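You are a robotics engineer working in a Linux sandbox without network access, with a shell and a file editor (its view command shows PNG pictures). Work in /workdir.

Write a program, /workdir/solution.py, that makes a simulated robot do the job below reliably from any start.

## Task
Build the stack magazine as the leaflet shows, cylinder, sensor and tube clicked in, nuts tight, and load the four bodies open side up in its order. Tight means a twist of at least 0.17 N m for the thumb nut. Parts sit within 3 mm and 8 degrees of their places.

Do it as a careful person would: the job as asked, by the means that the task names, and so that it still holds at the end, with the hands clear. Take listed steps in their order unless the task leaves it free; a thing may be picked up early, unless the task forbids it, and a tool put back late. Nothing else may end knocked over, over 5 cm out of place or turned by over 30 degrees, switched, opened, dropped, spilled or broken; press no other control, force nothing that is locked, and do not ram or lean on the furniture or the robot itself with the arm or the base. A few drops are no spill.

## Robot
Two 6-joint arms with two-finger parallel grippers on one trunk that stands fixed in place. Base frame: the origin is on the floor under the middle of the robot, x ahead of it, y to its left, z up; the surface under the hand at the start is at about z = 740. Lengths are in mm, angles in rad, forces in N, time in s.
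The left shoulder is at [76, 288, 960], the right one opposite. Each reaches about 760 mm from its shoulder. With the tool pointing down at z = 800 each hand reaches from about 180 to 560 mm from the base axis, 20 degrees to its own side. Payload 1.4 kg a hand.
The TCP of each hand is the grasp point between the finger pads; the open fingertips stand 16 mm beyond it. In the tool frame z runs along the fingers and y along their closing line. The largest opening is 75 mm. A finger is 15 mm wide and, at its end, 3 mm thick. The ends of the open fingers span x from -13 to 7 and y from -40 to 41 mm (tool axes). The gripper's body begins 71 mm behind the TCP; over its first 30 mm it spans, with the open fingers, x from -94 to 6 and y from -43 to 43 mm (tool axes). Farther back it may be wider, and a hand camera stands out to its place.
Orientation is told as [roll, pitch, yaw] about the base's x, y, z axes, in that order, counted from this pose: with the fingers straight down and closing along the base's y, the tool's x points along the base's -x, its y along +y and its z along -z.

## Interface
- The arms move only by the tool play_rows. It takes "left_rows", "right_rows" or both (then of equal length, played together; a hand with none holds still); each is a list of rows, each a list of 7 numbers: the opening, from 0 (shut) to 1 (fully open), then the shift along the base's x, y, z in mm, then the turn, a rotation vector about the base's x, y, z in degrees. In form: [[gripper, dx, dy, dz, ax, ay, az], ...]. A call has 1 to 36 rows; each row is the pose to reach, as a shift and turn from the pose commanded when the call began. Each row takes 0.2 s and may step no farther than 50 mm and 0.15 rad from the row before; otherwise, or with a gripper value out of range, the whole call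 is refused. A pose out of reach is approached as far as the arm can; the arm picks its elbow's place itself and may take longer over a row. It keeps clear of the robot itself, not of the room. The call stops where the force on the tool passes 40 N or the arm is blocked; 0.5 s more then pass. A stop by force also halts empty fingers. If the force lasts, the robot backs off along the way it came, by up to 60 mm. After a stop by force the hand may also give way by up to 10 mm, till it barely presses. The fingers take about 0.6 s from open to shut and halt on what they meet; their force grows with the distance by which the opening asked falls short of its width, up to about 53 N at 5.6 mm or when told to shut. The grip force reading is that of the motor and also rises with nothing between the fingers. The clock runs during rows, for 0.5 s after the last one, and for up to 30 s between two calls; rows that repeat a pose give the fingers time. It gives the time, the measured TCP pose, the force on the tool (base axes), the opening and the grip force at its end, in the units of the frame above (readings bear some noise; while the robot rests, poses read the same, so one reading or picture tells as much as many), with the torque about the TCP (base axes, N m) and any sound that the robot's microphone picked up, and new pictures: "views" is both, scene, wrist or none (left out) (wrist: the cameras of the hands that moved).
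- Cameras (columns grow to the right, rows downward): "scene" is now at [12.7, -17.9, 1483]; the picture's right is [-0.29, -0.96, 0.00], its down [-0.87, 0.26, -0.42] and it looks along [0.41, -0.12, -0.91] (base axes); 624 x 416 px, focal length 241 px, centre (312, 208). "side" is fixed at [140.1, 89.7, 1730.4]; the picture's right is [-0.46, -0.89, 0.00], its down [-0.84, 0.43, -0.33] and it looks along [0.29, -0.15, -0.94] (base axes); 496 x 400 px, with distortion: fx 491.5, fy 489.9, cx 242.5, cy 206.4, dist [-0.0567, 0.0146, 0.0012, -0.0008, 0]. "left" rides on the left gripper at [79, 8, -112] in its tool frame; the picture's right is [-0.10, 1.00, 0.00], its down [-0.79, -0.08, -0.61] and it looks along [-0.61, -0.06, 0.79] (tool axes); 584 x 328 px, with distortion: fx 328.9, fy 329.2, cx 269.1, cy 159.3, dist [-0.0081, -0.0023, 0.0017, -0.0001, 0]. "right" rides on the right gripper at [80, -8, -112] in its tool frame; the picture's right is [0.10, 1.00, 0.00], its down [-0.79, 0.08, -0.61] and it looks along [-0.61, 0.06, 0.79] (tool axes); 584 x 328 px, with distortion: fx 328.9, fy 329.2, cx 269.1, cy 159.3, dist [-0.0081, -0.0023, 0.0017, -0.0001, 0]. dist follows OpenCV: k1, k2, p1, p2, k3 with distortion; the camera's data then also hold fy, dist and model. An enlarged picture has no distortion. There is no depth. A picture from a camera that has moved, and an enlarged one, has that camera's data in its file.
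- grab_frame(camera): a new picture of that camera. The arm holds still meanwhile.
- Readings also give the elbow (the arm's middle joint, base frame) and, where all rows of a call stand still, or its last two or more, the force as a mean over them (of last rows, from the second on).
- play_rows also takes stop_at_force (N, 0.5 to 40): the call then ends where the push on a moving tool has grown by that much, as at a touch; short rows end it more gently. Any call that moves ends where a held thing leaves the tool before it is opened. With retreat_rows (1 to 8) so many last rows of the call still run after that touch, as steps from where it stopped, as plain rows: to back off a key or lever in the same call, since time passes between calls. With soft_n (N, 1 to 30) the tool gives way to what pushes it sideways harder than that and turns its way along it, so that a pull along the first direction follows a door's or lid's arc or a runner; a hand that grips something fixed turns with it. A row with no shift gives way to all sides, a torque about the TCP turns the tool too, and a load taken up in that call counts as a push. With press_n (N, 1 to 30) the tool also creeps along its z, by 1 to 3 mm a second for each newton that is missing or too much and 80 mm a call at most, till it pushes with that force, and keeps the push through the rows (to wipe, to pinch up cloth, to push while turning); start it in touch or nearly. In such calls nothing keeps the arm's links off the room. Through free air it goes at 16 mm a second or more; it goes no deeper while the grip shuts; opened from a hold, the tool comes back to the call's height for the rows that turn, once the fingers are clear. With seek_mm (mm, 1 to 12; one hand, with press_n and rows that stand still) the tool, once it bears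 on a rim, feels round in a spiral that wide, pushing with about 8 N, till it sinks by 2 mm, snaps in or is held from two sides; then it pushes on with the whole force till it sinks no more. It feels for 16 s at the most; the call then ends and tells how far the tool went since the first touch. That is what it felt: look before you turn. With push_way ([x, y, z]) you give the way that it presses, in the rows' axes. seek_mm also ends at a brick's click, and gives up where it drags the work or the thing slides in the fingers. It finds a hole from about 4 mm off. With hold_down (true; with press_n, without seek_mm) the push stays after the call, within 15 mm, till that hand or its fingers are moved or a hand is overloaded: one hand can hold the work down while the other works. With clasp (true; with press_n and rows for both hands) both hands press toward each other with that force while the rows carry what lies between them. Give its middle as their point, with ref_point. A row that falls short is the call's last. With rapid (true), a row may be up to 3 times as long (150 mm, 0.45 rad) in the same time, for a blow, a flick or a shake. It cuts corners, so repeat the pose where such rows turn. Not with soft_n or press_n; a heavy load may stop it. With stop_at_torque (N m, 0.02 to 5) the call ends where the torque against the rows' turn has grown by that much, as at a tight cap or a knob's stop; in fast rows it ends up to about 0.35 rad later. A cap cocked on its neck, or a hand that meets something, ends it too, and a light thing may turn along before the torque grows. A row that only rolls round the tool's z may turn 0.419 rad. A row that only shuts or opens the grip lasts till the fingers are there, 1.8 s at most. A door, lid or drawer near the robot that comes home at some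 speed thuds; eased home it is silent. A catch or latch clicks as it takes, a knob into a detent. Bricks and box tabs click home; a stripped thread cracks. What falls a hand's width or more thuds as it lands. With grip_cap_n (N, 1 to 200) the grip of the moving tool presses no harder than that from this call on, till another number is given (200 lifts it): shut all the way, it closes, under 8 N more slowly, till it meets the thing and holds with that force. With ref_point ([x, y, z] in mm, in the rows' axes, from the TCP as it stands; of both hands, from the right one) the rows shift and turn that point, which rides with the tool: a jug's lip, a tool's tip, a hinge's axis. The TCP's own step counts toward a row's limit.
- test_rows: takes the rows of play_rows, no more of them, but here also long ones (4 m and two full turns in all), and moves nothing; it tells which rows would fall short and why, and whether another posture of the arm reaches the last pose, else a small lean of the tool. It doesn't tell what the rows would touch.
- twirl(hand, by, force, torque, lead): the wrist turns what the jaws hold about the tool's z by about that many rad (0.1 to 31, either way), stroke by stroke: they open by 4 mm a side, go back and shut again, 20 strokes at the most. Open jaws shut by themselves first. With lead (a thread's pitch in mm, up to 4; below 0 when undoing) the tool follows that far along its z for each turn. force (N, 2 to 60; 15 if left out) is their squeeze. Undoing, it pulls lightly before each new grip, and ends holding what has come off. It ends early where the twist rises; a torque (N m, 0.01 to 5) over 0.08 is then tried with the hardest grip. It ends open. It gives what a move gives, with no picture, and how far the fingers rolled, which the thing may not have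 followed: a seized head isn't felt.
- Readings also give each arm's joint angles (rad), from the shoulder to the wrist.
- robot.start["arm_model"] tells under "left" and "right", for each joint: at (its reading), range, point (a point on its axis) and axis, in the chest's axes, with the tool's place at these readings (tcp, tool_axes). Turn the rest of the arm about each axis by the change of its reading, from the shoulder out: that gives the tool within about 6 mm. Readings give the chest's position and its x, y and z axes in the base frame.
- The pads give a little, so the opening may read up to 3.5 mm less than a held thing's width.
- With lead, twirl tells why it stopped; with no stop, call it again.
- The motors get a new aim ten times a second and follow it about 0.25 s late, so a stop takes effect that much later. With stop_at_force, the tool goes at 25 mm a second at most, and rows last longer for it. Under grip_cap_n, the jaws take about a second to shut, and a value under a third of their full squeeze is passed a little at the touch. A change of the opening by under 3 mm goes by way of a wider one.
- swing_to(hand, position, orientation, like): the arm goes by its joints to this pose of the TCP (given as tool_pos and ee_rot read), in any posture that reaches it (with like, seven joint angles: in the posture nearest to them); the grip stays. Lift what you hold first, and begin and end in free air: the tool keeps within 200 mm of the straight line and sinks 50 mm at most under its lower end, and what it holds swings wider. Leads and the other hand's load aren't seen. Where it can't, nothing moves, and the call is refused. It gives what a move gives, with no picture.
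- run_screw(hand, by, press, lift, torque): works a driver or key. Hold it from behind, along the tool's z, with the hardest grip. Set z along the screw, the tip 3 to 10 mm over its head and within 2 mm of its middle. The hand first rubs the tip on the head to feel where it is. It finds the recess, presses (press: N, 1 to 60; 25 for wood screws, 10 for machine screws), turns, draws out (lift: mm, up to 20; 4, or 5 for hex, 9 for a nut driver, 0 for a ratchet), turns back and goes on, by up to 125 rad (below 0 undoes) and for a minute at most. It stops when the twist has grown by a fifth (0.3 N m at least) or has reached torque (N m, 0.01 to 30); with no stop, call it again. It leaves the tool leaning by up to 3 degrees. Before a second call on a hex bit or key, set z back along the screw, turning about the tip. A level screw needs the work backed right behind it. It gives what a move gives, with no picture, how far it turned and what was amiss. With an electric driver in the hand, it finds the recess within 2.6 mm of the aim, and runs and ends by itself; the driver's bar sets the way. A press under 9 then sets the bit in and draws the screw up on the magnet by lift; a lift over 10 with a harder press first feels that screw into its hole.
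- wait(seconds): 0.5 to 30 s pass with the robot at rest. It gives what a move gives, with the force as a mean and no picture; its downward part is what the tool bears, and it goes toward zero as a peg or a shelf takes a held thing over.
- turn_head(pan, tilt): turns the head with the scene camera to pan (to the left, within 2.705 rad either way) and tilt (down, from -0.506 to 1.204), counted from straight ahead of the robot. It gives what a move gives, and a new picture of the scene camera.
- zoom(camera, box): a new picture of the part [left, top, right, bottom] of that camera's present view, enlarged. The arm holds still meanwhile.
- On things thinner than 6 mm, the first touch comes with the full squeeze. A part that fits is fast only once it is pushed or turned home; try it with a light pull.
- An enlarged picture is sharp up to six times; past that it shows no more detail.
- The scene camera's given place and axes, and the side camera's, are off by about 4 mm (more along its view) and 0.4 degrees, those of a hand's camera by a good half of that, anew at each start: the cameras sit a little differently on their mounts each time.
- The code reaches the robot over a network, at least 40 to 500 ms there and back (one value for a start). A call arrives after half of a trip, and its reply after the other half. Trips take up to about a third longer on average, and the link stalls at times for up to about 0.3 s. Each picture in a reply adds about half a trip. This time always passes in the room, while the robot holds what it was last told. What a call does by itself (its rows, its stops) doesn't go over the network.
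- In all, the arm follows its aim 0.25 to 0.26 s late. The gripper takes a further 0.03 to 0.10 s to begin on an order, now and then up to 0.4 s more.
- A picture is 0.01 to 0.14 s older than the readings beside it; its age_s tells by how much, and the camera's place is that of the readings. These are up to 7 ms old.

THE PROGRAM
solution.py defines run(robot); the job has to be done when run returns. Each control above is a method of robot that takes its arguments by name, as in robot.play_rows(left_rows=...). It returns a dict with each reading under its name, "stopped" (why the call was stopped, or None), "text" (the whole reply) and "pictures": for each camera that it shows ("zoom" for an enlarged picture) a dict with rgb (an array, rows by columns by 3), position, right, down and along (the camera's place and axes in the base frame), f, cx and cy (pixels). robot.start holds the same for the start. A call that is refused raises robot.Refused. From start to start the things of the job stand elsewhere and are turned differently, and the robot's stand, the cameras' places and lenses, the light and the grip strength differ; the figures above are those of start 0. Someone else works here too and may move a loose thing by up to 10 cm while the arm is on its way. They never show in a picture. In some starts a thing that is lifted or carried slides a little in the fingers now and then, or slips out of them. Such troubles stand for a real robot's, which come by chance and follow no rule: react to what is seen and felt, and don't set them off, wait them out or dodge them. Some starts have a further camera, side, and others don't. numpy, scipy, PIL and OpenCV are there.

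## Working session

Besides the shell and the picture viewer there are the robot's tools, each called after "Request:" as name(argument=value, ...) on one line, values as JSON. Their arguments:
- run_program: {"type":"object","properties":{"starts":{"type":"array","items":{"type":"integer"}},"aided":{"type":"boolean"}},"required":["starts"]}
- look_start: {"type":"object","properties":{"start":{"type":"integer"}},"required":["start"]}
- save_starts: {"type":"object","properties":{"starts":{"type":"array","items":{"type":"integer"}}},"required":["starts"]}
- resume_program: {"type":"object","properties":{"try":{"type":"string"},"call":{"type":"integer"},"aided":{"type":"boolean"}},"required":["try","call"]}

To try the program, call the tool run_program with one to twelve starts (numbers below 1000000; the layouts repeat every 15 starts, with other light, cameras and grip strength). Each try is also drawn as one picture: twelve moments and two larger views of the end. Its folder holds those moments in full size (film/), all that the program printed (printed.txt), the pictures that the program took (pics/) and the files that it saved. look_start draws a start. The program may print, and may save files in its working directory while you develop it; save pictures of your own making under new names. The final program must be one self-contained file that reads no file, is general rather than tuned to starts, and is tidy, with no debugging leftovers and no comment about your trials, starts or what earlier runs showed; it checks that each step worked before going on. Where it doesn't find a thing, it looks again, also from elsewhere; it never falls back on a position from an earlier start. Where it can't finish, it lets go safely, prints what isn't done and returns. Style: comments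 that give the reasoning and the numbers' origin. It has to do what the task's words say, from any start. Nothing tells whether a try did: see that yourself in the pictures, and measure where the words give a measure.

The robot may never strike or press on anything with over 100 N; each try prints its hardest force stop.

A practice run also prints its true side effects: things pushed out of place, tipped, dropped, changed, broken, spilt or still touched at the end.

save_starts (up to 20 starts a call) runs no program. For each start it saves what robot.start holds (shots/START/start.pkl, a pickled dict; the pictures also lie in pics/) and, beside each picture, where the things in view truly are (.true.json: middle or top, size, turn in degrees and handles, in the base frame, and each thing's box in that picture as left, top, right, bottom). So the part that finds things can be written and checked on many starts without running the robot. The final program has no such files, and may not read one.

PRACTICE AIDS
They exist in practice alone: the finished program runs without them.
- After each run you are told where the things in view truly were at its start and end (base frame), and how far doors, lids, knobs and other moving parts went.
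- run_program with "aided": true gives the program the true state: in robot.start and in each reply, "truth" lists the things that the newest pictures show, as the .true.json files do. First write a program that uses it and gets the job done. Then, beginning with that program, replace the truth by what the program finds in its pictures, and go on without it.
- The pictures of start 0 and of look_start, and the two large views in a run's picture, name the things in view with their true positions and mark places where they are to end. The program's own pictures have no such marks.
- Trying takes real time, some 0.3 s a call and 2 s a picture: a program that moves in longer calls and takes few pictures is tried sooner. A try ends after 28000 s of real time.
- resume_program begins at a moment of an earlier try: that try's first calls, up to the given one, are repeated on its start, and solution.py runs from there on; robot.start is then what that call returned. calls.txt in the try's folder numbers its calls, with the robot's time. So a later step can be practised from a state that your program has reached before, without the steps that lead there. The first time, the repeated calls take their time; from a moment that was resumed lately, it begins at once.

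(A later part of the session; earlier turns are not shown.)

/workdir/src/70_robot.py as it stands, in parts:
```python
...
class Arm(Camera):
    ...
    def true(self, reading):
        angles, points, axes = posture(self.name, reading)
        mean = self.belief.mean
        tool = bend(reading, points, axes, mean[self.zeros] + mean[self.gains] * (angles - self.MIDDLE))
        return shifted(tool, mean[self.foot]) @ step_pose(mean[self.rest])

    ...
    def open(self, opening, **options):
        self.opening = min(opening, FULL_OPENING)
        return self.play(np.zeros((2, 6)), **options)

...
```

```bash
cd /workdir && cat src/70_robot.py src/75_cell.py src/80_plan.py src/85_hands.py
```

```text
# ---------------------------------------------------------------------------
# The robot: cameras that measure, and arms that go where the belief says they truly are.
# ---------------------------------------------------------------------------

class Camera:
    """A camera whose true place differs from its reading by unknowns of the belief."""

    def __init__(self, cell, name):
        self.cell, self.name, self.belief = cell, name, cell.belief
        self.view = View(cell.robot.start["pictures"][name])  # the newest whole picture

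    def frame(self):
        self.view = View(self.cell.robot.grab_frame(camera=self.name)["pictures"][self.name])
        return self.view

    def close_up(self, points, margin):
        """An enlarged picture of these points in the camera's frame, and margin mm round them."""
        pixels = self.view.project(points) + 0.5
        size = self.view.size
        span = np.ptp(pixels, axis=0) + 2 * margin * self.view.f / points[:, 2].mean()
        span = size * np.clip((span / size).max(), 1 / 6, 1)  # past six times there is no more detail
        corner = np.clip((pixels.min(0) + pixels.max(0) - span) / 2, 0, size - span)
        box = [float(v) for v in (*corner, *(corner + span))]
        return View(self.cell.robot.zoom(camera=self.name, box=box)["pictures"]["zoom"])

    def fit(self, views, thing, reach=1.0, start=None):
        """Fits a thing where the belief expects it, searching reach times as far as it may be off."""
        eye, eye_slopes = self.eye(views[0])
        guess = inv(eye) @ thing.place
        slopes = adjoint(inv(thing.place)) @ (thing.slopes() - eye_slopes)
        cov = slopes @ self.belief.cov @ slopes.T + spread(0.15, 0.1 * DEG)
        others = self.cell.items(without=thing, near=(eye[:3, 3], thing))
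        others = [(shape, inv(thing.place) @ place) for shape, place in others]
        fit = Fit(views, thing.shape, guess, cov,
                  lambda place: [(shape, place @ p) for shape, p in others] + self.own_items(), start)
        fit.slopes, fit.expected, fit.thing = slopes, cov, thing
        doubt = reach * (3 * np.sqrt(np.linalg.eigvalsh(cov[:3, :3]).max()) + 2)
        if doubt > 4:
            fit.search(doubt * views[0].f[0] / max(guess[2, 3], 60))
        return fit.refine([width for width in (4, 2.5, 1.5, 0.8, 0.4) if width < max(2, doubt / 3)])

    def believe(self, fit):
        def miss():
            return pose_step(inv(fit.thing.place) @ self.eye(fit.views[0])[0] @ fit.place)

        self.belief.absorb(fit.slopes, fit.expected, fit.cov, miss)


class Head(Camera):
    def __init__(self, cell):
        super().__init__(cell, "scene")
        self.block = self.belief.add((4, 4, 7, 0.4 * DEG, 0.4 * DEG, 0.4 * DEG))  # as the task tells

    def eye(self, view):
        """The camera's true pose, and how it moves in the room with each unknown."""
        eye = view.pose @ step_pose(self.belief.mean[self.block])
        slopes = np.zeros((6, len(self.belief.mean)))
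        slopes[:, self.block] = adjoint(eye)
        return eye, slopes

    def own_items(self):
        return []


class Arm(Camera):
    """An arm with its hand and camera.

    Its readings miss the truth by up to 6 degrees. A zero error and a slight gain error in each
    joint and a shift of its foot explain that but for a rest of about 0.6 mm and 0.15 degrees,
    which changes slowly as it moves.
    """

    MIDDLE = np.array([0, 0.6, 1.4, 1.0, 0, 0])  # a usual posture, from which the gain errors count
    REST = np.array([0.6, 0.6, 0.6, 0.15 * DEG, 0.15 * DEG, 0.15 * DEG])

    def __init__(self, cell, hand):
        super().__init__(cell, hand)
        self.zeros, self.gains, self.foot, self.rest = map(
            self.belief.add, ([2 * DEG] * 6, [0.008] * 6, [8.0] * 3, self.REST))
        self.take(cell.robot.start)
        start, model = cell.robot.start, cell.robot.start["arm_model"][hand]
        tool = (pose(start["chest position"], np.transpose(start["chest axes"]))
                @ pose(model["tcp"], np.transpose(model["tool_axes"])))
        self.given_mount = self.mount = step_pose(pose_step(inv(tool) @ self.view.pose))
        self.opening = FULL_OPENING  # as ordered
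        self.held = self.grip = None  # the thing in the fingers, and its pose in the tool's frame

    def take(self, reply):
        self.reply = reply
        axes = Rotation.from_euler("xyz", reply[self.name + "_ee_rot"]).as_matrix() @ DOWN
        self.reading = pose(reply[self.name + "_tool_pos"], axes)
        self.width = reply[self.name + "_gripper_width"]

    def true(self, reading):
        angles, points, axes = posture(self.name, reading)
        mean = self.belief.mean
        tool = bend(reading, points, axes, mean[self.zeros] + mean[self.gains] * (angles - self.MIDDLE))
        return shifted(tool, mean[self.foot]) @ step_pose(mean[self.rest])

    def reading_for(self, tool):
        reading = tool
        for _ in range(4):
            reading = reading @ inv(self.true(reading)) @ tool
        return reading

    @property
    def tool(self):
        return self.true(self.reading)

    def eye(self, view):
        """The camera's true pose, and how it moves in the room with each unknown."""
        reading = view.pose @ inv(self.given_mount)
        tool = self.true(reading)
        angles = posture(self.name, reading)[0]
        _, points, axes = posture(self.name, shifted(tool, -self.belief.mean[self.foot]))
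        slopes = np.zeros((6, len(self.belief.mean)))
        slopes[:, self.zeros] = np.c_[np.cross(points + self.belief.mean[self.foot], axes), axes].T
        slopes[:, self.gains] = slopes[:, self.zeros] * (angles - self.MIDDLE)
        slopes[:3, self.foot] = np.eye(3)
        slopes[:, self.rest] = adjoint(tool)
        return tool @ self.mount, slopes

    def own_items(self, held=True):
        items = [(cached_hand(round(self.width)), inv(self.mount))]
        if held and self.held:
            items.append((self.held.shape, inv(self.mount) @ self.grip))
        return items

    def find_fingers(self):
        """Measures where the camera sits on the hand, by the outline of the open fingers."""
        cov = adjoint(self.given_mount) @ spread((2, 2, 3), 0.25 * DEG) @ adjoint(self.given_mount).T
        fit = Fit([self.view], hand_shape(FULL_OPENING), inv(self.given_mount), cov)
        fit.search(20).refine([2, 1, 0.6, 0.4])
        if fit.support > 0.8:
            self.mount = inv(fit.place)
        return fit.support > 0.8

    def look_at_held(self, views, doubt=1.0):
        """Measures how the held thing lies in the fingers. The pads centre it and square it."""
        cov = spread(np.multiply((1, 0.3, 1), doubt), np.multiply((0.5, 1.5, 0.5), doubt * DEG))
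        cov = adjoint(inv(self.grip)) @ cov @ adjoint(inv(self.grip)).T
        fit = Fit(views, self.held.shape, inv(self.mount) @ self.grip, cov, lambda _: self.own_items(False))
        return fit.search((2 + 2 * doubt) * views[0].f[0] / 140).refine([1.5, 0.8, 0.4, 0.25])

    def slack(self, tools):
        """How far (rad) the tightest joint is from its end; below zero the pose is out of reach."""
        tools = np.array(tools)
        tools[..., :3, 3] -= self.belief.mean[self.foot]
        angles = posture(self.name, tools)[0]
        bent = angles[..., 2] - FOREARM_BEND
        angles = angles - self.belief.mean[self.zeros]
        room = np.minimum(angles - JOINT_LOW, JOINT_HIGH - angles).min(-1)
        # The last of the stretching gains little reach, so it counts less.
        return np.minimum(room, 0.4 * np.minimum(bent, angles[..., 2] - FOREARM_BEND))

    def call(self, control, **arguments):
        before = self.reading
        reply = getattr(self.cell.robot, control)(**arguments)
        for arm in self.cell.arms:
            arm.take(reply)
        step = pose_step(inv(before) @ self.reading)
        kept = np.exp(-0.01 - norm(step[:3]) / 150 - norm(step[3:]) / 0.6)
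        self.belief.fade(self.rest, kept, self.REST * np.sqrt(1 - kept ** 2))
        if self.name in reply.get("pictures", {}):
            self.view = View(reply["pictures"][self.name])
            self.reading = self.view.pose @ inv(self.given_mount)  # steadier than the tool's own reading
        return reply

    def play(self, steps, **options):
        """Plays rows, each a shift and a rotation vector."""
        rows = [[float(v) for v in (self.opening / FULL_OPENING, *step[:3], *step[3:] / DEG)] for step in steps]
        return self.call("play_rows", **{self.name + "_rows": rows}, **options)

    def play_poses(self, readings, origin, **options):
        """Goes from the reading origin through the others."""
        reply = self.play([np.r_[p[:3, 3] - origin[:3, 3], rotvec(p @ inv(origin))] for p in readings], **options)
        if reply["stopped"] or norm((self.reading - readings[-1])[:3, 3]) > 20:
            raise Trouble(f"the {self.name} arm was held up ({reply['stopped'] or 'short of its goal'})")

    def follow(self, path, pace=30.0, look=False, **options):
        """Moves along true poses at up to pace mm a row, easing in and out."""
        path = [self.reading] + [self.reading_for(tool) for tool in path]
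        steps = [pose_step(inv(a) @ b) for a, b in zip(path, path[1:])]
        # Rows may turn by 0.15 rad, so 0.1 rad counts as much as 30 mm.
        marks = np.cumsum([0] + [max(norm(s[:3]), 300 * norm(s[3:]), 1e-3) for s in steps])
        count = int(np.ceil(marks[-1] / pace)) + 2 * (marks[-1] > 10)
        speeds = np.minimum(np.minimum(np.arange(count) + 1, count - np.arange(count)), 3)
        poses = []
        for mark in np.cumsum(speeds) / speeds.sum() * marks[-1]:
            k = min(np.searchsorted(marks, mark), len(steps))
            poses.append(between(path[k - 1], path[k], (mark - marks[k - 1]) / (marks[k] - marks[k - 1])))
        origin = path[0]
        while poses:
            batch, poses = poses[:28], poses[28:]  # under half a turn in one call
            if poses or not look:
                self.play_poses(batch, origin, **options)
            else:  # one more row lets it come to rest for the picture
                self.play_poses(batch + batch[-1:], origin, views="wrist", **options)
            origin = batch[-1]

    def settle(self, tool, height=8.0):
        """Comes down on a pose from that height, and takes a picture.

        A joint that reverses jumps by up to 2 mm at the tool. Ever slower, and with every joint
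        turning the same way each time, the arm ends within about 0.3 mm of its last miss.
        """
        goal = self.reading_for(tool)
        top = self.reading_for(shifted(tool, height * EZ))
        angles, points, axes = posture(self.name, top)
        way = np.where(posture(self.name, goal)[0] > angles, -1, 1)
        top = bend(top, points, axes, way * np.array([0.3, 0, 0, 0, 0.5, 0.5]) * DEG)
        poses = [between(goal, top, share) for share in (1, 1, 0.7, 0.5, 0.35, 0.25, 0.15, 0.1, 0.05, 0)]
        self.play_poses([between(self.reading, top, 0.5)] + poses, self.reading, views="wrist")

    def press(self, force, seconds, **options):
        """Pushes straight down; tells whether anything clicked."""
        tool = self.tool
        way = unit((self.reading_for(shifted(tool, -5 * EZ)) - self.reading)[:3, 3])
        reply = self.play(np.zeros((round(seconds / 0.2), 6)), press_n=force, push_way=way.tolist(), **options)
        return "click" in reply["text"]

    def open(self, opening, **options):
        self.opening = min(opening, FULL_OPENING)
        return self.play(np.zeros((2, 6)), **options)

    def raised(self, tool, height):
        """The pose that much higher, drawn back toward the shoulder if the reach is too short."""
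        tool = shifted(tool, height * EZ)
        back = unit((SHOULDERS[self.name] - tool[:3, 3]) * [1, 1, 0])
        options = [shifted(tool, back * k) for k in range(0, 200, 5)]
        slack = self.slack(options)
        return options[np.argmax(slack >= min(0.04, slack.max()))]

    def sweep(self, a, b):
        """Poses from a to b with all joints turning evenly, so that each of them is in reach."""
        a, b = self.reading_for(a), self.reading_for(b)
        angles, points, axes = posture(self.name, a)
        turns = posture(self.name, b)[0] - angles
        shares = np.linspace(0, 1, int(np.abs(turns).max() / 0.06) + 2)
        return [self.true(bend(a, points, axes, share * turns)) for share in shares[:-1]] + [self.true(b)]

    def travel(self, goal, **options):
        """Goes up, across and down to goal, by the lowest way that is well clear of everything."""
        relief = self.cell.relief(without=self.held)
        points = np.vstack(cached_points(round(max(self.opening, self.width))))
        if self.held:
            points = np.r_[points, apply(self.grip, self.held.shape.corners)]
        groups = ((), (), points)
        ends = self.tool, goal
        lifts = [np.clip(8 - relief.clearance(end, groups), 0, 250) for end in ends]
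        tops = [end[2, 3] + lift for end, lift in zip(ends, lifts)]
        for level in range(int(min(tops)), 1100, 15):
            a, b = (self.raised(end, max(top, level) - end[2, 3]) for end, top in zip(ends, tops))
            across = self.sweep(a, b)
            if relief.clearance(across, groups).min() > 3:
                return self.follow(across + [goal], **options)
        raise Trouble(f"the {self.name} arm finds no free way")


@functools.lru_cache(None)
def cached_hand(opening):
    return hand_shape(opening)


@functools.lru_cache(None)
def cached_points(opening):
    return hand_points(opening)


class Cell:
    """The robot and all that it knows of its table."""

    def __init__(self, robot):
        self.robot, self.belief = robot, Belief()
        self.head = Head(self)
        self.arms = [Arm(self, hand) for hand in HANDS]
        self.things = []
        self.fixtures = []  # shapes and poses of what must not be touched

    def items(self, without=None, near=None):
        """Shapes and poses of the things that aren't held; with near = (eye, thing), only of
        those that may hide that thing or show right behind it."""
        held = [arm.held for arm in self.arms]
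        things = [t for t in self.things if t is not without and t not in held]
        if near:
            eye, target = near[0], near[1].place[:3, 3]
            line = target + np.outer(np.linspace(-0.1, 0.2, 7), eye - target)
            things = [t for t in things if np.linalg.norm((line - t.place[:3, 3])[:, :2], axis=1).min()
                      < t.kind.radius + near[1].kind.radius + 10]
        return [(t.shape, t.place) for t in things]

    def relief(self, without=None):
        return Relief(self.items(without) + self.fixtures)


# ---------------------------------------------------------------------------
# Planning: which hand takes a part, and how.
# ---------------------------------------------------------------------------

PAD = np.array([-1.0, 0.0, 10.0])  # the point of the pads that takes hold, 6 mm from their end
ROOM_TO_TAKE, ROOM_TO_LEAVE = 14.0, 8.0  # how much wider than the part the fingers stand
LEAST_SLACK = 0.05  # rad


class Grips:
    """Ways to hold a part: the tool's poses in the part's frame, each with a width and a cost.

    The hand may lean about its closing line, which is what gives it the reach for far things.
    ups are the upward directions, in the part's frame, where it is taken and where it is left.
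    """

    def __init__(self, holds, ups, lean=55 * DEG):
        tools, self.widths, self.costs = [], [], []
        for (point, axis, width, cost), way, angle in itertools.product(holds, (1, -1), range(0, 360, 10)):
            y = way * axis
            z = rot(angle * DEG * y) @ -EZ
            if max(np.dot(ups, z)) > -np.cos(lean) or max(np.abs(np.dot(ups, y))) > 0.1:
                continue
            axes = np.c_[np.cross(y, z), y, z]
            for rise in (0, 1.5, 3, 4.5):
                tools.append(pose(point + rise * unit(np.sum(ups, 0)) - axes @ PAD, axes))
                self.widths.append(width)
                self.costs.append(cost + rise / 10)
        self.tools = np.reshape(tools, (-1, 4, 4))
        self.widths, self.costs = np.array(self.widths), np.array(self.costs)

    def rate(self, arm, places, hover, relief=None, room=0.0):
        """The cost of each grip at each of the part's places: infinite if out of reach or blocked."""
        tools = np.asarray(places)[..., None, :, :] @ self.tools
        slack = np.minimum(arm.slack(tools), arm.slack(pose(hover * EZ) @ tools) + 0.02)
        lean = np.arccos(np.clip(-tools[..., 2, 2], -1, 1))
        costs = np.where(slack > LEAST_SLACK, (lean / (35 * DEG)) ** 2 + 0.04 / np.maximum(slack, 0.01), np.inf)
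        for width in set(self.widths) if relief else ():
            chosen = np.isfinite(costs) & (self.widths == width)
            if chosen.any():
                clear = relief.clearance(tools[chosen], cached_points(min(width + room, FULL_OPENING))) >= 0
                costs[chosen] += np.where(clear, 0, np.inf)
        return costs


class Move:
    """One hand takes a thing with the tool at hold (in the thing's frame) and leaves it at goal."""

    def __init__(self, arm, hold, width, goal, cost):
        self.arm, self.hold, self.width, self.goal, self.cost = arm, hold, width, goal, cost


def plan_move(cell, thing, goal, holds, hover, lean=55 * DEG):
    """The best move of a thing to goal, or None. lean is the most that the hand may lean there."""
    here, there = thing.place @ thing.kind.spins, goal @ thing.kind.spins
    if abs(thing.place[2, 2]) < 0.9:
        here = here[np.abs(here[:, 2, 1]) < 0.1]
    grips = Grips(holds, (here[0, 2, :3], goal[2, :3]))
    upright = grips.tools[:, :3, 2] @ -goal[2, :3] > np.cos(lean + DEG)
    reliefs = cell.relief(), cell.relief(without=thing)
    best = None
    for arm in cell.arms if upright.any() else ():
        take = grips.rate(arm, here, 35, reliefs[0], ROOM_TO_TAKE)
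        leave = grips.rate(arm, there, hover, reliefs[1], ROOM_TO_LEAVE)
        costs = np.where(upright, take.min(0) + leave.min(0) + grips.costs, np.inf)
        k = costs.argmin()
        if costs[k] < (best.cost if best else np.inf):
            spin = inv(thing.place) @ here[take[:, k].argmin()]
            best = Move(arm, spin @ grips.tools[k], grips.widths[k], there[leave[:, k].argmin()] @ inv(spin), costs[k])
    return best


# ---------------------------------------------------------------------------
# Handling: take a thing, put it down, fit it in.
# ---------------------------------------------------------------------------

def gap(a, b):
    """The shift (mm) and the turn (rad) between two poses."""
    step = pose_step(inv(a) @ b)
    return norm(step[:3]), norm(step[3:])


def sight(arm, thing):
    """Measures a thing in the hand's newest picture; a second try allows that it was nudged."""
    for _ in range(2):
        fit = arm.fit([arm.view], thing)
        if fit.support > 0.6:
            arm.believe(fit)
            return
        thing.doubt(6, 5 * DEG)
    raise Trouble(f"the {thing.name} isn't where it was expected")


def take(arm, thing, hold, width):
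    """Closes the fingers on a thing, with the tool at hold in the thing's frame."""
    planned = thing.place
    top = apply(planned, thing.shape.corners)[:, 2].max()
    arm.opening = min(width + ROOM_TO_TAKE, FULL_OPENING)
    arm.travel(arm.raised(planned @ hold, max(top - (planned @ hold)[2, 3] + 28, 30)), look=True)
    sight(arm, thing)
    arm.follow([shifted(thing.place @ hold, 25 * EZ), thing.place @ hold], pace=12, look=True)
    for attempt in range(4):
        sight(arm, thing)
        miss = pose_step(inv(arm.tool) @ thing.place @ hold)
        if norm(miss[:3] / (1.5, 2, 1.2)) < 1 + attempt / 3 and norm(miss[3:]) < 2.5 * DEG:
            break
        arm.settle(thing.place @ hold)
    else:
        raise Trouble(f"the fingers don't get round the {thing.name}")
    arm.open(0)
    if not width - 4.5 < arm.width < width + 2:
        arm.open(width + ROOM_TO_TAKE)
        raise Trouble(f"the fingers didn't close squarely on the {thing.name}")
    # Closing centres the thing between the pads and squares it with them.
    arm.held, arm.grip = thing, step_pose(miss * [1, 0, 1, 0, 1, 0]) @ inv(hold)


def check_grip(arm):
    """Measures the held thing in a close picture; a second try allows that it has slid."""
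    points = apply(inv(arm.mount) @ arm.grip, arm.held.shape.corners)
    views = [arm.close_up(points, 8)]
    for doubt in (1, 5):
        fit = arm.look_at_held(views, doubt)
        if fit.support > 0.6:
            arm.grip = arm.mount @ fit.place
            return
    raise Trouble(f"the {arm.held.name} doesn't lie in the fingers as it should")


def leave(arm, height):
    """Lets go, rises by height and takes a picture."""
    arm.open(arm.width + 1 + ROOM_TO_LEAVE)
    arm.held = None
    arm.follow([arm.raised(arm.tool, height)], pace=15, look=True)


def put(arm, goal):
    """Sets the held thing down on the table."""
    thing = arm.held
    arm.travel(arm.raised(goal @ inv(arm.grip), 20), look=True)
    check_grip(arm)
    tool = goal @ inv(arm.grip)
    arm.follow([shifted(tool, 12 * EZ), shifted(tool, -0.7 * EZ)], pace=5)
    thing.lay(shifted(goal, ((arm.tool @ arm.grip) - goal)[:3, 3] * [1, 1, 0]), 1.5, 2 * DEG)
    leave(arm, 30)
    sight(arm, thing)


def offset(place, goal, points):
    """How far the worst of these points of a thing at place lies beside its goal."""
    return np.linalg.norm((apply(place, points) - apply(goal, points))[:, :2], axis=1).max()


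def line_up(arm, base, seat, points, play):
    """Brings the held thing to seat, in the base's frame, till its points are within play."""
    for attempt in range(6):
        arm.settle(base.place @ seat @ inv(arm.grip))
        sight(arm, base)
        if offset(arm.tool @ arm.grip, base.place @ seat, points) < play * (1 + attempt / 5):
            return
```

```bash
cd /workdir && cat dev/shim.py dev/common.py dev/e3.py tools/lib.py tools/build.sh; cat /tmp/lay.py
```

```text
# ======================= development shim (not part of the final program) =======================
import pickle, time, traceback
np.set_printoptions(suppress=True, precision=2, linewidth=170)
NAMES={'magazine base':'base','pusher block':'pusher','tube bridge':'bridge','feed cylinder':'cylinder','light sensor':'sensor','thumb nut':'nut','stack tube':'tube','wide-bore cylinder body':'body'}
class Shim:
    def __init__(s,robot):
        s.r=robot; s.start=robot.start; s.Refused=robot.Refused; s.log=[]; s.truth=robot.start.get('truth'); s.t=0; s.n=0
    def __getattr__(s,name):
        def f(**k):
            r=getattr(s.r,name)(**k); s.n+=1
            s.log.append((name,k,r)); s.t=r.get('t',s.t)
            if r.get('truth'): s.truth=r['truth']
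            return r
        return f
    def save(s,extra=None): pickle.dump((s.start,s.log,extra),open('log.pkl','wb'))
def tpose(t): return flat_pose(t['centre'][0],t['centre'][1],t['foot_top_z'][0],t['yaw']*DEG)
def true_of(cell,thing,place=None):
    place=thing.place if place is None else place
    c=[t for t in cell.robot.truth or [] if NAMES.get(t['name'])==thing.name.split()[-1]]
    return min(c,key=lambda t:norm(np.subtract(t['centre'],place[:3,3]))) if c else None
def fmt(p): return f'{p[:3,3]} yaw {yaw_of(p)/DEG:.1f} tilt {tilt_of(p)/DEG:.1f}'
def tfmt(t): return t and f"{t['centre'][:2]} z{t['foot_top_z']} yaw {t['yaw']} tilt {t['tilt']}"
def stepf(p): s=pose_step(p); return f'{s[:3]} {s[3:]/DEG}'
def status(arm,tag=''):
    r=arm.reply; h=arm.name
    print(f"[{arm.cell.robot.n} t={r['t']}] {tag} {h} tool {arm.tool[:3,3]} F {r[h+'_wrist_force']} M {r[h+'_moment']} w {r[h+'_gripper_width']} gf {r[h+'_gripper_force']} stop {r['stopped']}",
          {k:v for k,v in r.items() if not k.startswith(('left_','right_','chest','head','pictures','text','truth','stopped')) and k!='t'})
def truth_survey(cell):
    cell.robot.turn_head(pan=0.0,tilt=1.0); v=cell.head.frame()
    for t in cell.robot.truth:
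        if t['name'] in NAMES:
            n=NAMES[t['name']]
            if n=='body':
                c=v.sample(v.project(apply(inv(v.pose),[[np.add(t['centre'],(-14,0,5))]])))[0,0]
                n=min(BODY_COLOURS,key=lambda k:norm(unit(np.array(COLOURS[k]))-unit(c)))+' body'
            th=Thing(cell.belief,n,tpose(t)); th.lay(tpose(t),3,3*DEG); cell.things.append(th)
        else:
            s=Shape(50)
            for k in range(8): s.box((-215,215),(-100+k*193/8,100),(0,265*(k+1)/8),'white')
            cell.fixtures.append((s,tpose(t)))
    s=Shape(500); s.box((0,1100),(425,800),(0,900),'white'); cell.fixtures.append((s,pose((0,0,740))))
    print([t.name for t in cell.things])
def park(arm): arm.travel(pose((230,310*np.sign(SHOULDERS[arm.name][1]),980),DOWN))
def look_pose(arm,target,roll,lean,height):
    for back in range(0,300,10):
        out=unit((target-SHOULDERS[arm.name])*[1,1,0]); az=np.arctan2(out[1],out[0])
        T=pose(target+height*EZ-back*out,rot(az*EZ)@rot(-lean*EY)@rot(roll*EZ)@DOWN)
        if arm.slack(T)>0.1: return T
def run(robot):
    robot=Shim(robot)
    try: main(robot)
    except Exception: print(traceback.format_exc())
    robot.save()
def begin(robot):
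    cell=Cell(robot)
    for arm in cell.arms: print('fingers',arm.find_fingers(),stepf(inv(arm.given_mount)@arm.mount))
    for arm in cell.arms: arm.follow(arm.sweep(arm.tool,pose((230,310*np.sign(SHOULDERS[arm.name][1]),980),DOWN)))
    truth_survey(cell); return cell
_fit=Camera.fit
def fit(self,views,thing,*a,**k):
    t0=time.process_time(); f=_fit(self,views,thing,*a,**k)
    print(f'    [{self.cell.robot.n}] fit {self.name} {thing.name} sup {f.support:.2f} len {f.length:.0f} innov {stepf(inv(f.guess)@f.place)} was {fmt(thing.place)} | {tfmt(true_of(self.cell,thing))} cpu {time.process_time()-t0:.2f}')
    return f
Camera.fit=fit
_lah=Arm.look_at_held
def lah(self,views,doubt=1.0):
    f=_lah(self,views,doubt); print(f'    [{self.cell.robot.n}] held {self.held.name} doubt {doubt} sup {f.support:.2f} len {f.length:.0f} tool-frame change {stepf(self.mount@f.place@inv(self.grip))} sd {np.sqrt(np.diag(f.cov))[:3]}'); return f
Arm.look_at_held=lah
def named(cell,n): return [t for t in cell.things if t.name==n and not t.host][0]
def calibrate(cell):
    base=cell.things[0]
    for arm in cell.arms:
        for roll,lean,h in ((0,.3,150),(1.2,.2,130),(-1.2,.2,130)):
            arm.travel(look_pose(arm,base.place[:3,3],roll,lean,h),look=True); sight(arm,base)
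        park(arm)
def rel(cell,thing):
    b=true_of(cell,cell.things[0]); t=true_of(cell,thing,cell.held_place if 0 else None)
    return tfmt(t)
def insert(cell,name,seat,depth,points,force,lean=20,play=0.5):
    base=cell.things[0]; thing=named(cell,name)
    mv=plan_move(cell,thing,base.place@seat,[h for h in thing.kind.holds if h[3]<1],depth+15,lean*DEG)
    print('=====',name,mv and (mv.arm.name,mv.width,mv.cost,tilt_of(mv.hold@pose(axes=DOWN))/DEG,stepf(mv.hold)))
    arm=mv.arm; seat=inv(base.place)@mv.goal
    for a in cell.arms:
        if a is not arm and abs(a.tool[1,3])<300 or a is not arm and a.tool[0,3]>260: park(a)
    take(arm,thing,mv.hold,mv.width); status(arm,'took')
    arm.travel(shifted(base.place@seat,(depth+12)*EZ)@inv(arm.grip),look=True); check_grip(arm); sight(arm,base)
    line_up(arm,base,shifted(seat,(depth+2.5)*EZ),points,play)
    now=lambda:stepf(inv(base.place@seat)@arm.tool@arm.grip)
    print('lined',now())
    z=arm.tool
    arm.follow([shifted(z,-6*EZ)],pace=1.5); print('down',now()); status(arm)
    if name.endswith('body'): 
        arm.follow([shifted(z,-(depth+2.5)*EZ)],pace=3); print('down',now()); status(arm)
    else:
        arm.press(6,2.4); print('press6',now()); status(arm)
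        if (inv(base.place@seat)@arm.tool@arm.grip)[2,3]>depth-2:
            arm.press(10,1,seek_mm=3); print('seek',now()); status(arm); print(arm.reply['text'][:600])
        for f in force:
            c=arm.press(f,1.6); print('press',f,c,now()); status(arm)
        arm.frame(); sight(arm,base); check_grip(arm); print('seen',now())
    return arm,thing,seat
def done(cell,arm,thing,seat):
    base=cell.things[0]; thing.host,thing.seat=base,seat; base.doubt(1,.5*DEG)
    leave(arm,45); sight(arm,base); f=arm.fit([arm.view],thing)
    print('TRUE',tfmt(true_of(cell,thing)),'believed',fmt(thing.place),'base',tfmt(true_of(cell,base)))
def main(robot):
    cell=begin(robot); calibrate(cell)
    done(cell,*insert(cell,'pusher',pose((3.5,0,12.5)),25,[(27,0,0),(-27,0,0)],[]))
    done(cell,*insert(cell,'cylinder',pose((64.4,0,18.45)),6.5,[(47,0,0),(-42,0,0)],[10,15,22]))
    done(cell,*insert(cell,'sensor',pose((-98.1,46,8.2)),7.5,[(12,0,0),(-12,0,0)],[10,15,22],30))
    done(cell,*insert(cell,'bridge',pose((-45,0,38)),25,[(0,58,0),(0,-58,0)],[10],30))
    for a in cell.arms: park(a)
import glob,os,pickle,sys
import numpy as np
np.set_printoptions(suppress=True,precision=2,linewidth=170)
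_src=''.join(open(f).read() for f in sorted(glob.glob('/workdir/src/[0-9]*.py')))
exec(compile(_src,'solution_all','exec'))
open('/tmp/solution_all.py','w').write(_src)
def loadlog(n):
    return pickle.load(open(glob.glob(f'/workdir/runs/{n:03d}_*/log.pkl')[0],'rb'))
def bright(rgb,g=0.6): return ((np.clip(rgb,0,255)/255.)**g*255).astype('u1')[...,::-1].copy()
def draw(view,items,sc=2,g=0.6,crop=False,others=()):
    im=cv2.resize(bright(view.rgb,g),None,fx=sc,fy=sc,interpolation=cv2.INTER_CUBIC); allp=[]
    for k,(sh,pl) in enumerate(items):
        p=Probes(view,sh,pl,[it for j,it in enumerate(items) if j!=k]+list(others))
        for u,s in zip(p.pixels,p.signed):
            c=(u+0.5)*sc-0.5
            cv2.circle(im,(int(c[0]*16),int(c[1]*16)),14,(0,0,255) if s else (0,200,0),-1,cv2.LINE_AA,4)
        allp.append(p.pixels)
    if crop:
        a=np.concatenate(allp)
        if len(a):
            lo=np.maximum((a.min(0)-15)*sc,0).astype(int); hi=((a.max(0)+15)*sc).astype(int)
            im=im[lo[1]:hi[1],lo[0]:hi[0]]
    return im
def tile(ims,cols,f='/tmp/a.png',w=None):
    if w: ims=[cv2.resize(i,None,fx=min(w[0]/i.shape[1],w[1]/i.shape[0]),fy=min(w[0]/i.shape[1],w[1]/i.shape[0]),interpolation=cv2.INTER_AREA) for i in ims]
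    W=max(i.shape[1] for i in ims); H=max(i.shape[0] for i in ims)
    M=np.zeros((H*((len(ims)+cols-1)//cols),W*cols,3),'u1')
    for k,i in enumerate(ims): M[k//cols*H:k//cols*H+i.shape[0],k%cols*W:k%cols*W+i.shape[1]]=i
    cv2.imwrite(f,M)
def truth_pose(t):
    return flat_pose(t['centre'][0],t['centre'][1],t['foot_top_z'][0],t['yaw']*DEG)
#!/bin/sh
# build.sh [extra files] -> solution.py
cd /workdir; cat src/[0-9]*.py "$@" > solution.py; python3 -m py_compile solution.py
exec(open('/workdir/tools/lib.py').read())
import json
ims=[]
for s in range(15):
    th={}
    for f in glob.glob(f'shots/{s}/pics/*.true.json'):
        for t in json.load(open(f))['things']: th[(t['name'],tuple(t['centre']))]=t
    im=np.full((330,480,3),255,'u1'); k=0.42
    P=lambda p:(int(240-p[1]*k),int(330-(p[0]-170)*k))
    for h in HANDS:
        cv2.circle(im,P(SHOULDERS[h]),int(486*k),(200,200,200),1)
    for t in th.values():
        T=truth_pose(t); a,b=t['size'][0]/2,t['size'][1]/2
        col={'magazine base':(90,90,90),'pusher block':(0,160,0),'tube bridge':(0,0,0),'feed cylinder':(200,0,0),'light sensor':(0,200,230),'thumb nut':(0,120,200),'stack tube':(255,150,0),'wide-bore cylinder body':(160,0,160),'magazine leaflet':(0,0,255)}[t['name']]
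        if t['name'] in('thumb nut','stack tube','wide-bore cylinder body'): cv2.circle(im,P(T[:2,3]),int(a*k),col,1)
        else:
            if 'leaflet' in t['name']: pass
            cv2.polylines(im,[np.array([P(q) for q in apply(T,[(a,b,0),(a,-b,0),(-a,-b,0),(-a,b,0)])])],True,col,1)
            if 'leaf' not in t['name']: cv2.line(im,P(T[:2,3]),P(apply(T,(a,0,0))),col,1)
            if 'base' in t['name']: cv2.circle(im,P(apply(T,(-98,46,0))),3,col,-1)
    cv2.putText(im,f'{s} n={len(th)}',(5,15),0,0.5,(0,0,0)); cv2.rectangle(im,(0,0),(479,329),(0,0,0))
    ims.append(im)
tile(ims,4,'/tmp/a.png')
```

View /workdir/start0/pics/000_scene.png

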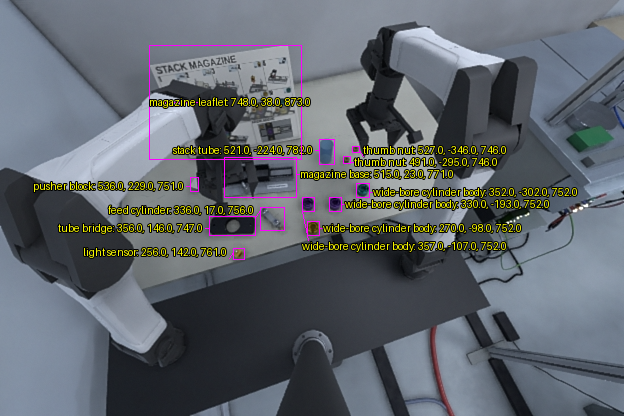

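```bash
cd /workdir && export OMP_NUM_THREADS=1 && python3 /tmp/lay.py; cp /tmp/lay.py tools/lay.py; ls runs/003_start9/pics; python3 -c "
import json;d=json.load(open('shots/0/pics/000_scene.true.json'));print(json.dumps(d)[:2500])"
```

```text
000_left.json
000_left.png
000_right.json
000_right.png
000_scene.json
000_scene.png
000_side.json
000_side.png
002_scene.json
002_scene.png
003_zoom.json
003_zoom.png
004_zoom.json
004_zoom.png
005_zoom.json
005_zoom.png
006_zoom.json
006_zoom.png
007_zoom.json
007_zoom.png
008_zoom.json
008_zoom.png
009_zoom.json
009_zoom.png
010_zoom.json
010_zoom.png
011_zoom.json
011_zoom.png
012_zoom.json
012_zoom.png
013_zoom.json
013_zoom.png
014_zoom.json
014_zoom.png
015_zoom.json
015_zoom.png
016_zoom.json
016_zoom.png
017_zoom.json
017_zoom.png
018_zoom.json
018_zoom.png
020_zoom.json
020_zoom.png
021_zoom.json
021_zoom.png
022_zoom.json
022_zoom.png
{"time_s": 0.0, "things": [{"name": "magazine base", "centre": [515.0, 23.0, 771.0], "size": [244.0, 140.0, 63.0], "yaw": -102.0, "tilt": 0, "foot_top_z": [740.0, 803.0], "box": [224, 157, 296, 197]}, {"name": "pusher block", "centre": [536.0, 229.0, 751.0], "size": [54.0, 40.0, 22.0], "yaw": -124.0, "tilt": 0, "foot_top_z": [740.0, 762.0], "box": [190, 177, 198, 191]}, {"name": "tube bridge", "centre": [356.0, 146.0, 747.0], "size": [56.0, 140.0, 14.0], "yaw": 164.0, "tilt": 0, "foot_top_z": [740.0, 754.0], "box": [209, 216, 255, 235]}, {"name": "wide-bore cylinder body", "centre": [357.0, -107.0, 752.0], "size": [40.0, 40.0, 25.0], "yaw": -95.0, "tilt": 0, "foot_top_z": [740.0, 765.0], "box": [302, 197, 314, 211]}, {"name": "wide-bore cylinder body", "centre": [270.0, -98.0, 752.0], "size": [40.0, 40.0, 25.0], "yaw": 69.0, "tilt": 0, "foot_top_z": [740.0, 765.0], "box": [307, 221, 319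, 235]}, {"name": "wide-bore cylinder body", "centre": [352.0, -302.0, 752.0], "size": [40.0, 40.0, 25.0], "yaw": -130.0, "tilt": 0, "foot_top_z": [740.0, 765.0], "box": [356, 183, 369, 197]}, {"name": "wide-bore cylinder body", "centre": [330.0, -193.0, 752.0], "size": [40.0, 40.0, 25.0], "yaw": 10.0, "tilt": 0, "foot_top_z": [740.0, 765.0], "box": [329, 197, 341, 211]}, {"name": "feed cylinder", "centre": [336.0, 17.0, 756.0], "size": [95.0, 22.0, 32.0], "yaw": 29.0, "tilt": 0, "foot_top_z": [740.0, 772.0], "box": [260, 207, 284, 230]}, {"name": "light sensor", "centre": [256.0, 142.0, 761.0], "size": [24.0, 16.0, 42.0], "yaw": -49.0, "tilt": 0, "foot_top_z": [740.0, 782.0], "box": [233, 248, 244, 259]}, {"name": "thumb nut", "centre": [527.0, -346.0, 746.0], "size": [22.0, 21.0, 12.0], "yaw": -159.0, "tilt": 0, "foot_top_z": [740.0, 752.0], "box": [352, 146, 359, 152]}, {"name": "thumb nut", "centre": [491.0, -295.0, 746.0], "size": [22.0, 21.0, 12.0], "yaw": 17.0, "tilt": 0, "foot_top_z": [740.0, 752.0], "box": [343, 156, 350, 163]}, {"name": "stack tube", "centre": [521.0, -224.0, 782.0], "size": [48.0, 48.0, 84.0], "yaw": 147.0, "tilt": 0, "foot_top_z": [740.0, 824.0], "box": [319, 139, 334, 164]}, {"name": "magazine leaflet", "centre": [748.0, 38.0, 873.0], "size": [420.0, 193.0, 265.0], "yaw": -94.0, "tilt": 0, "foot_top_z": [740.0, 1005.0], "box": [149, 45, 301, 159]}]}
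```

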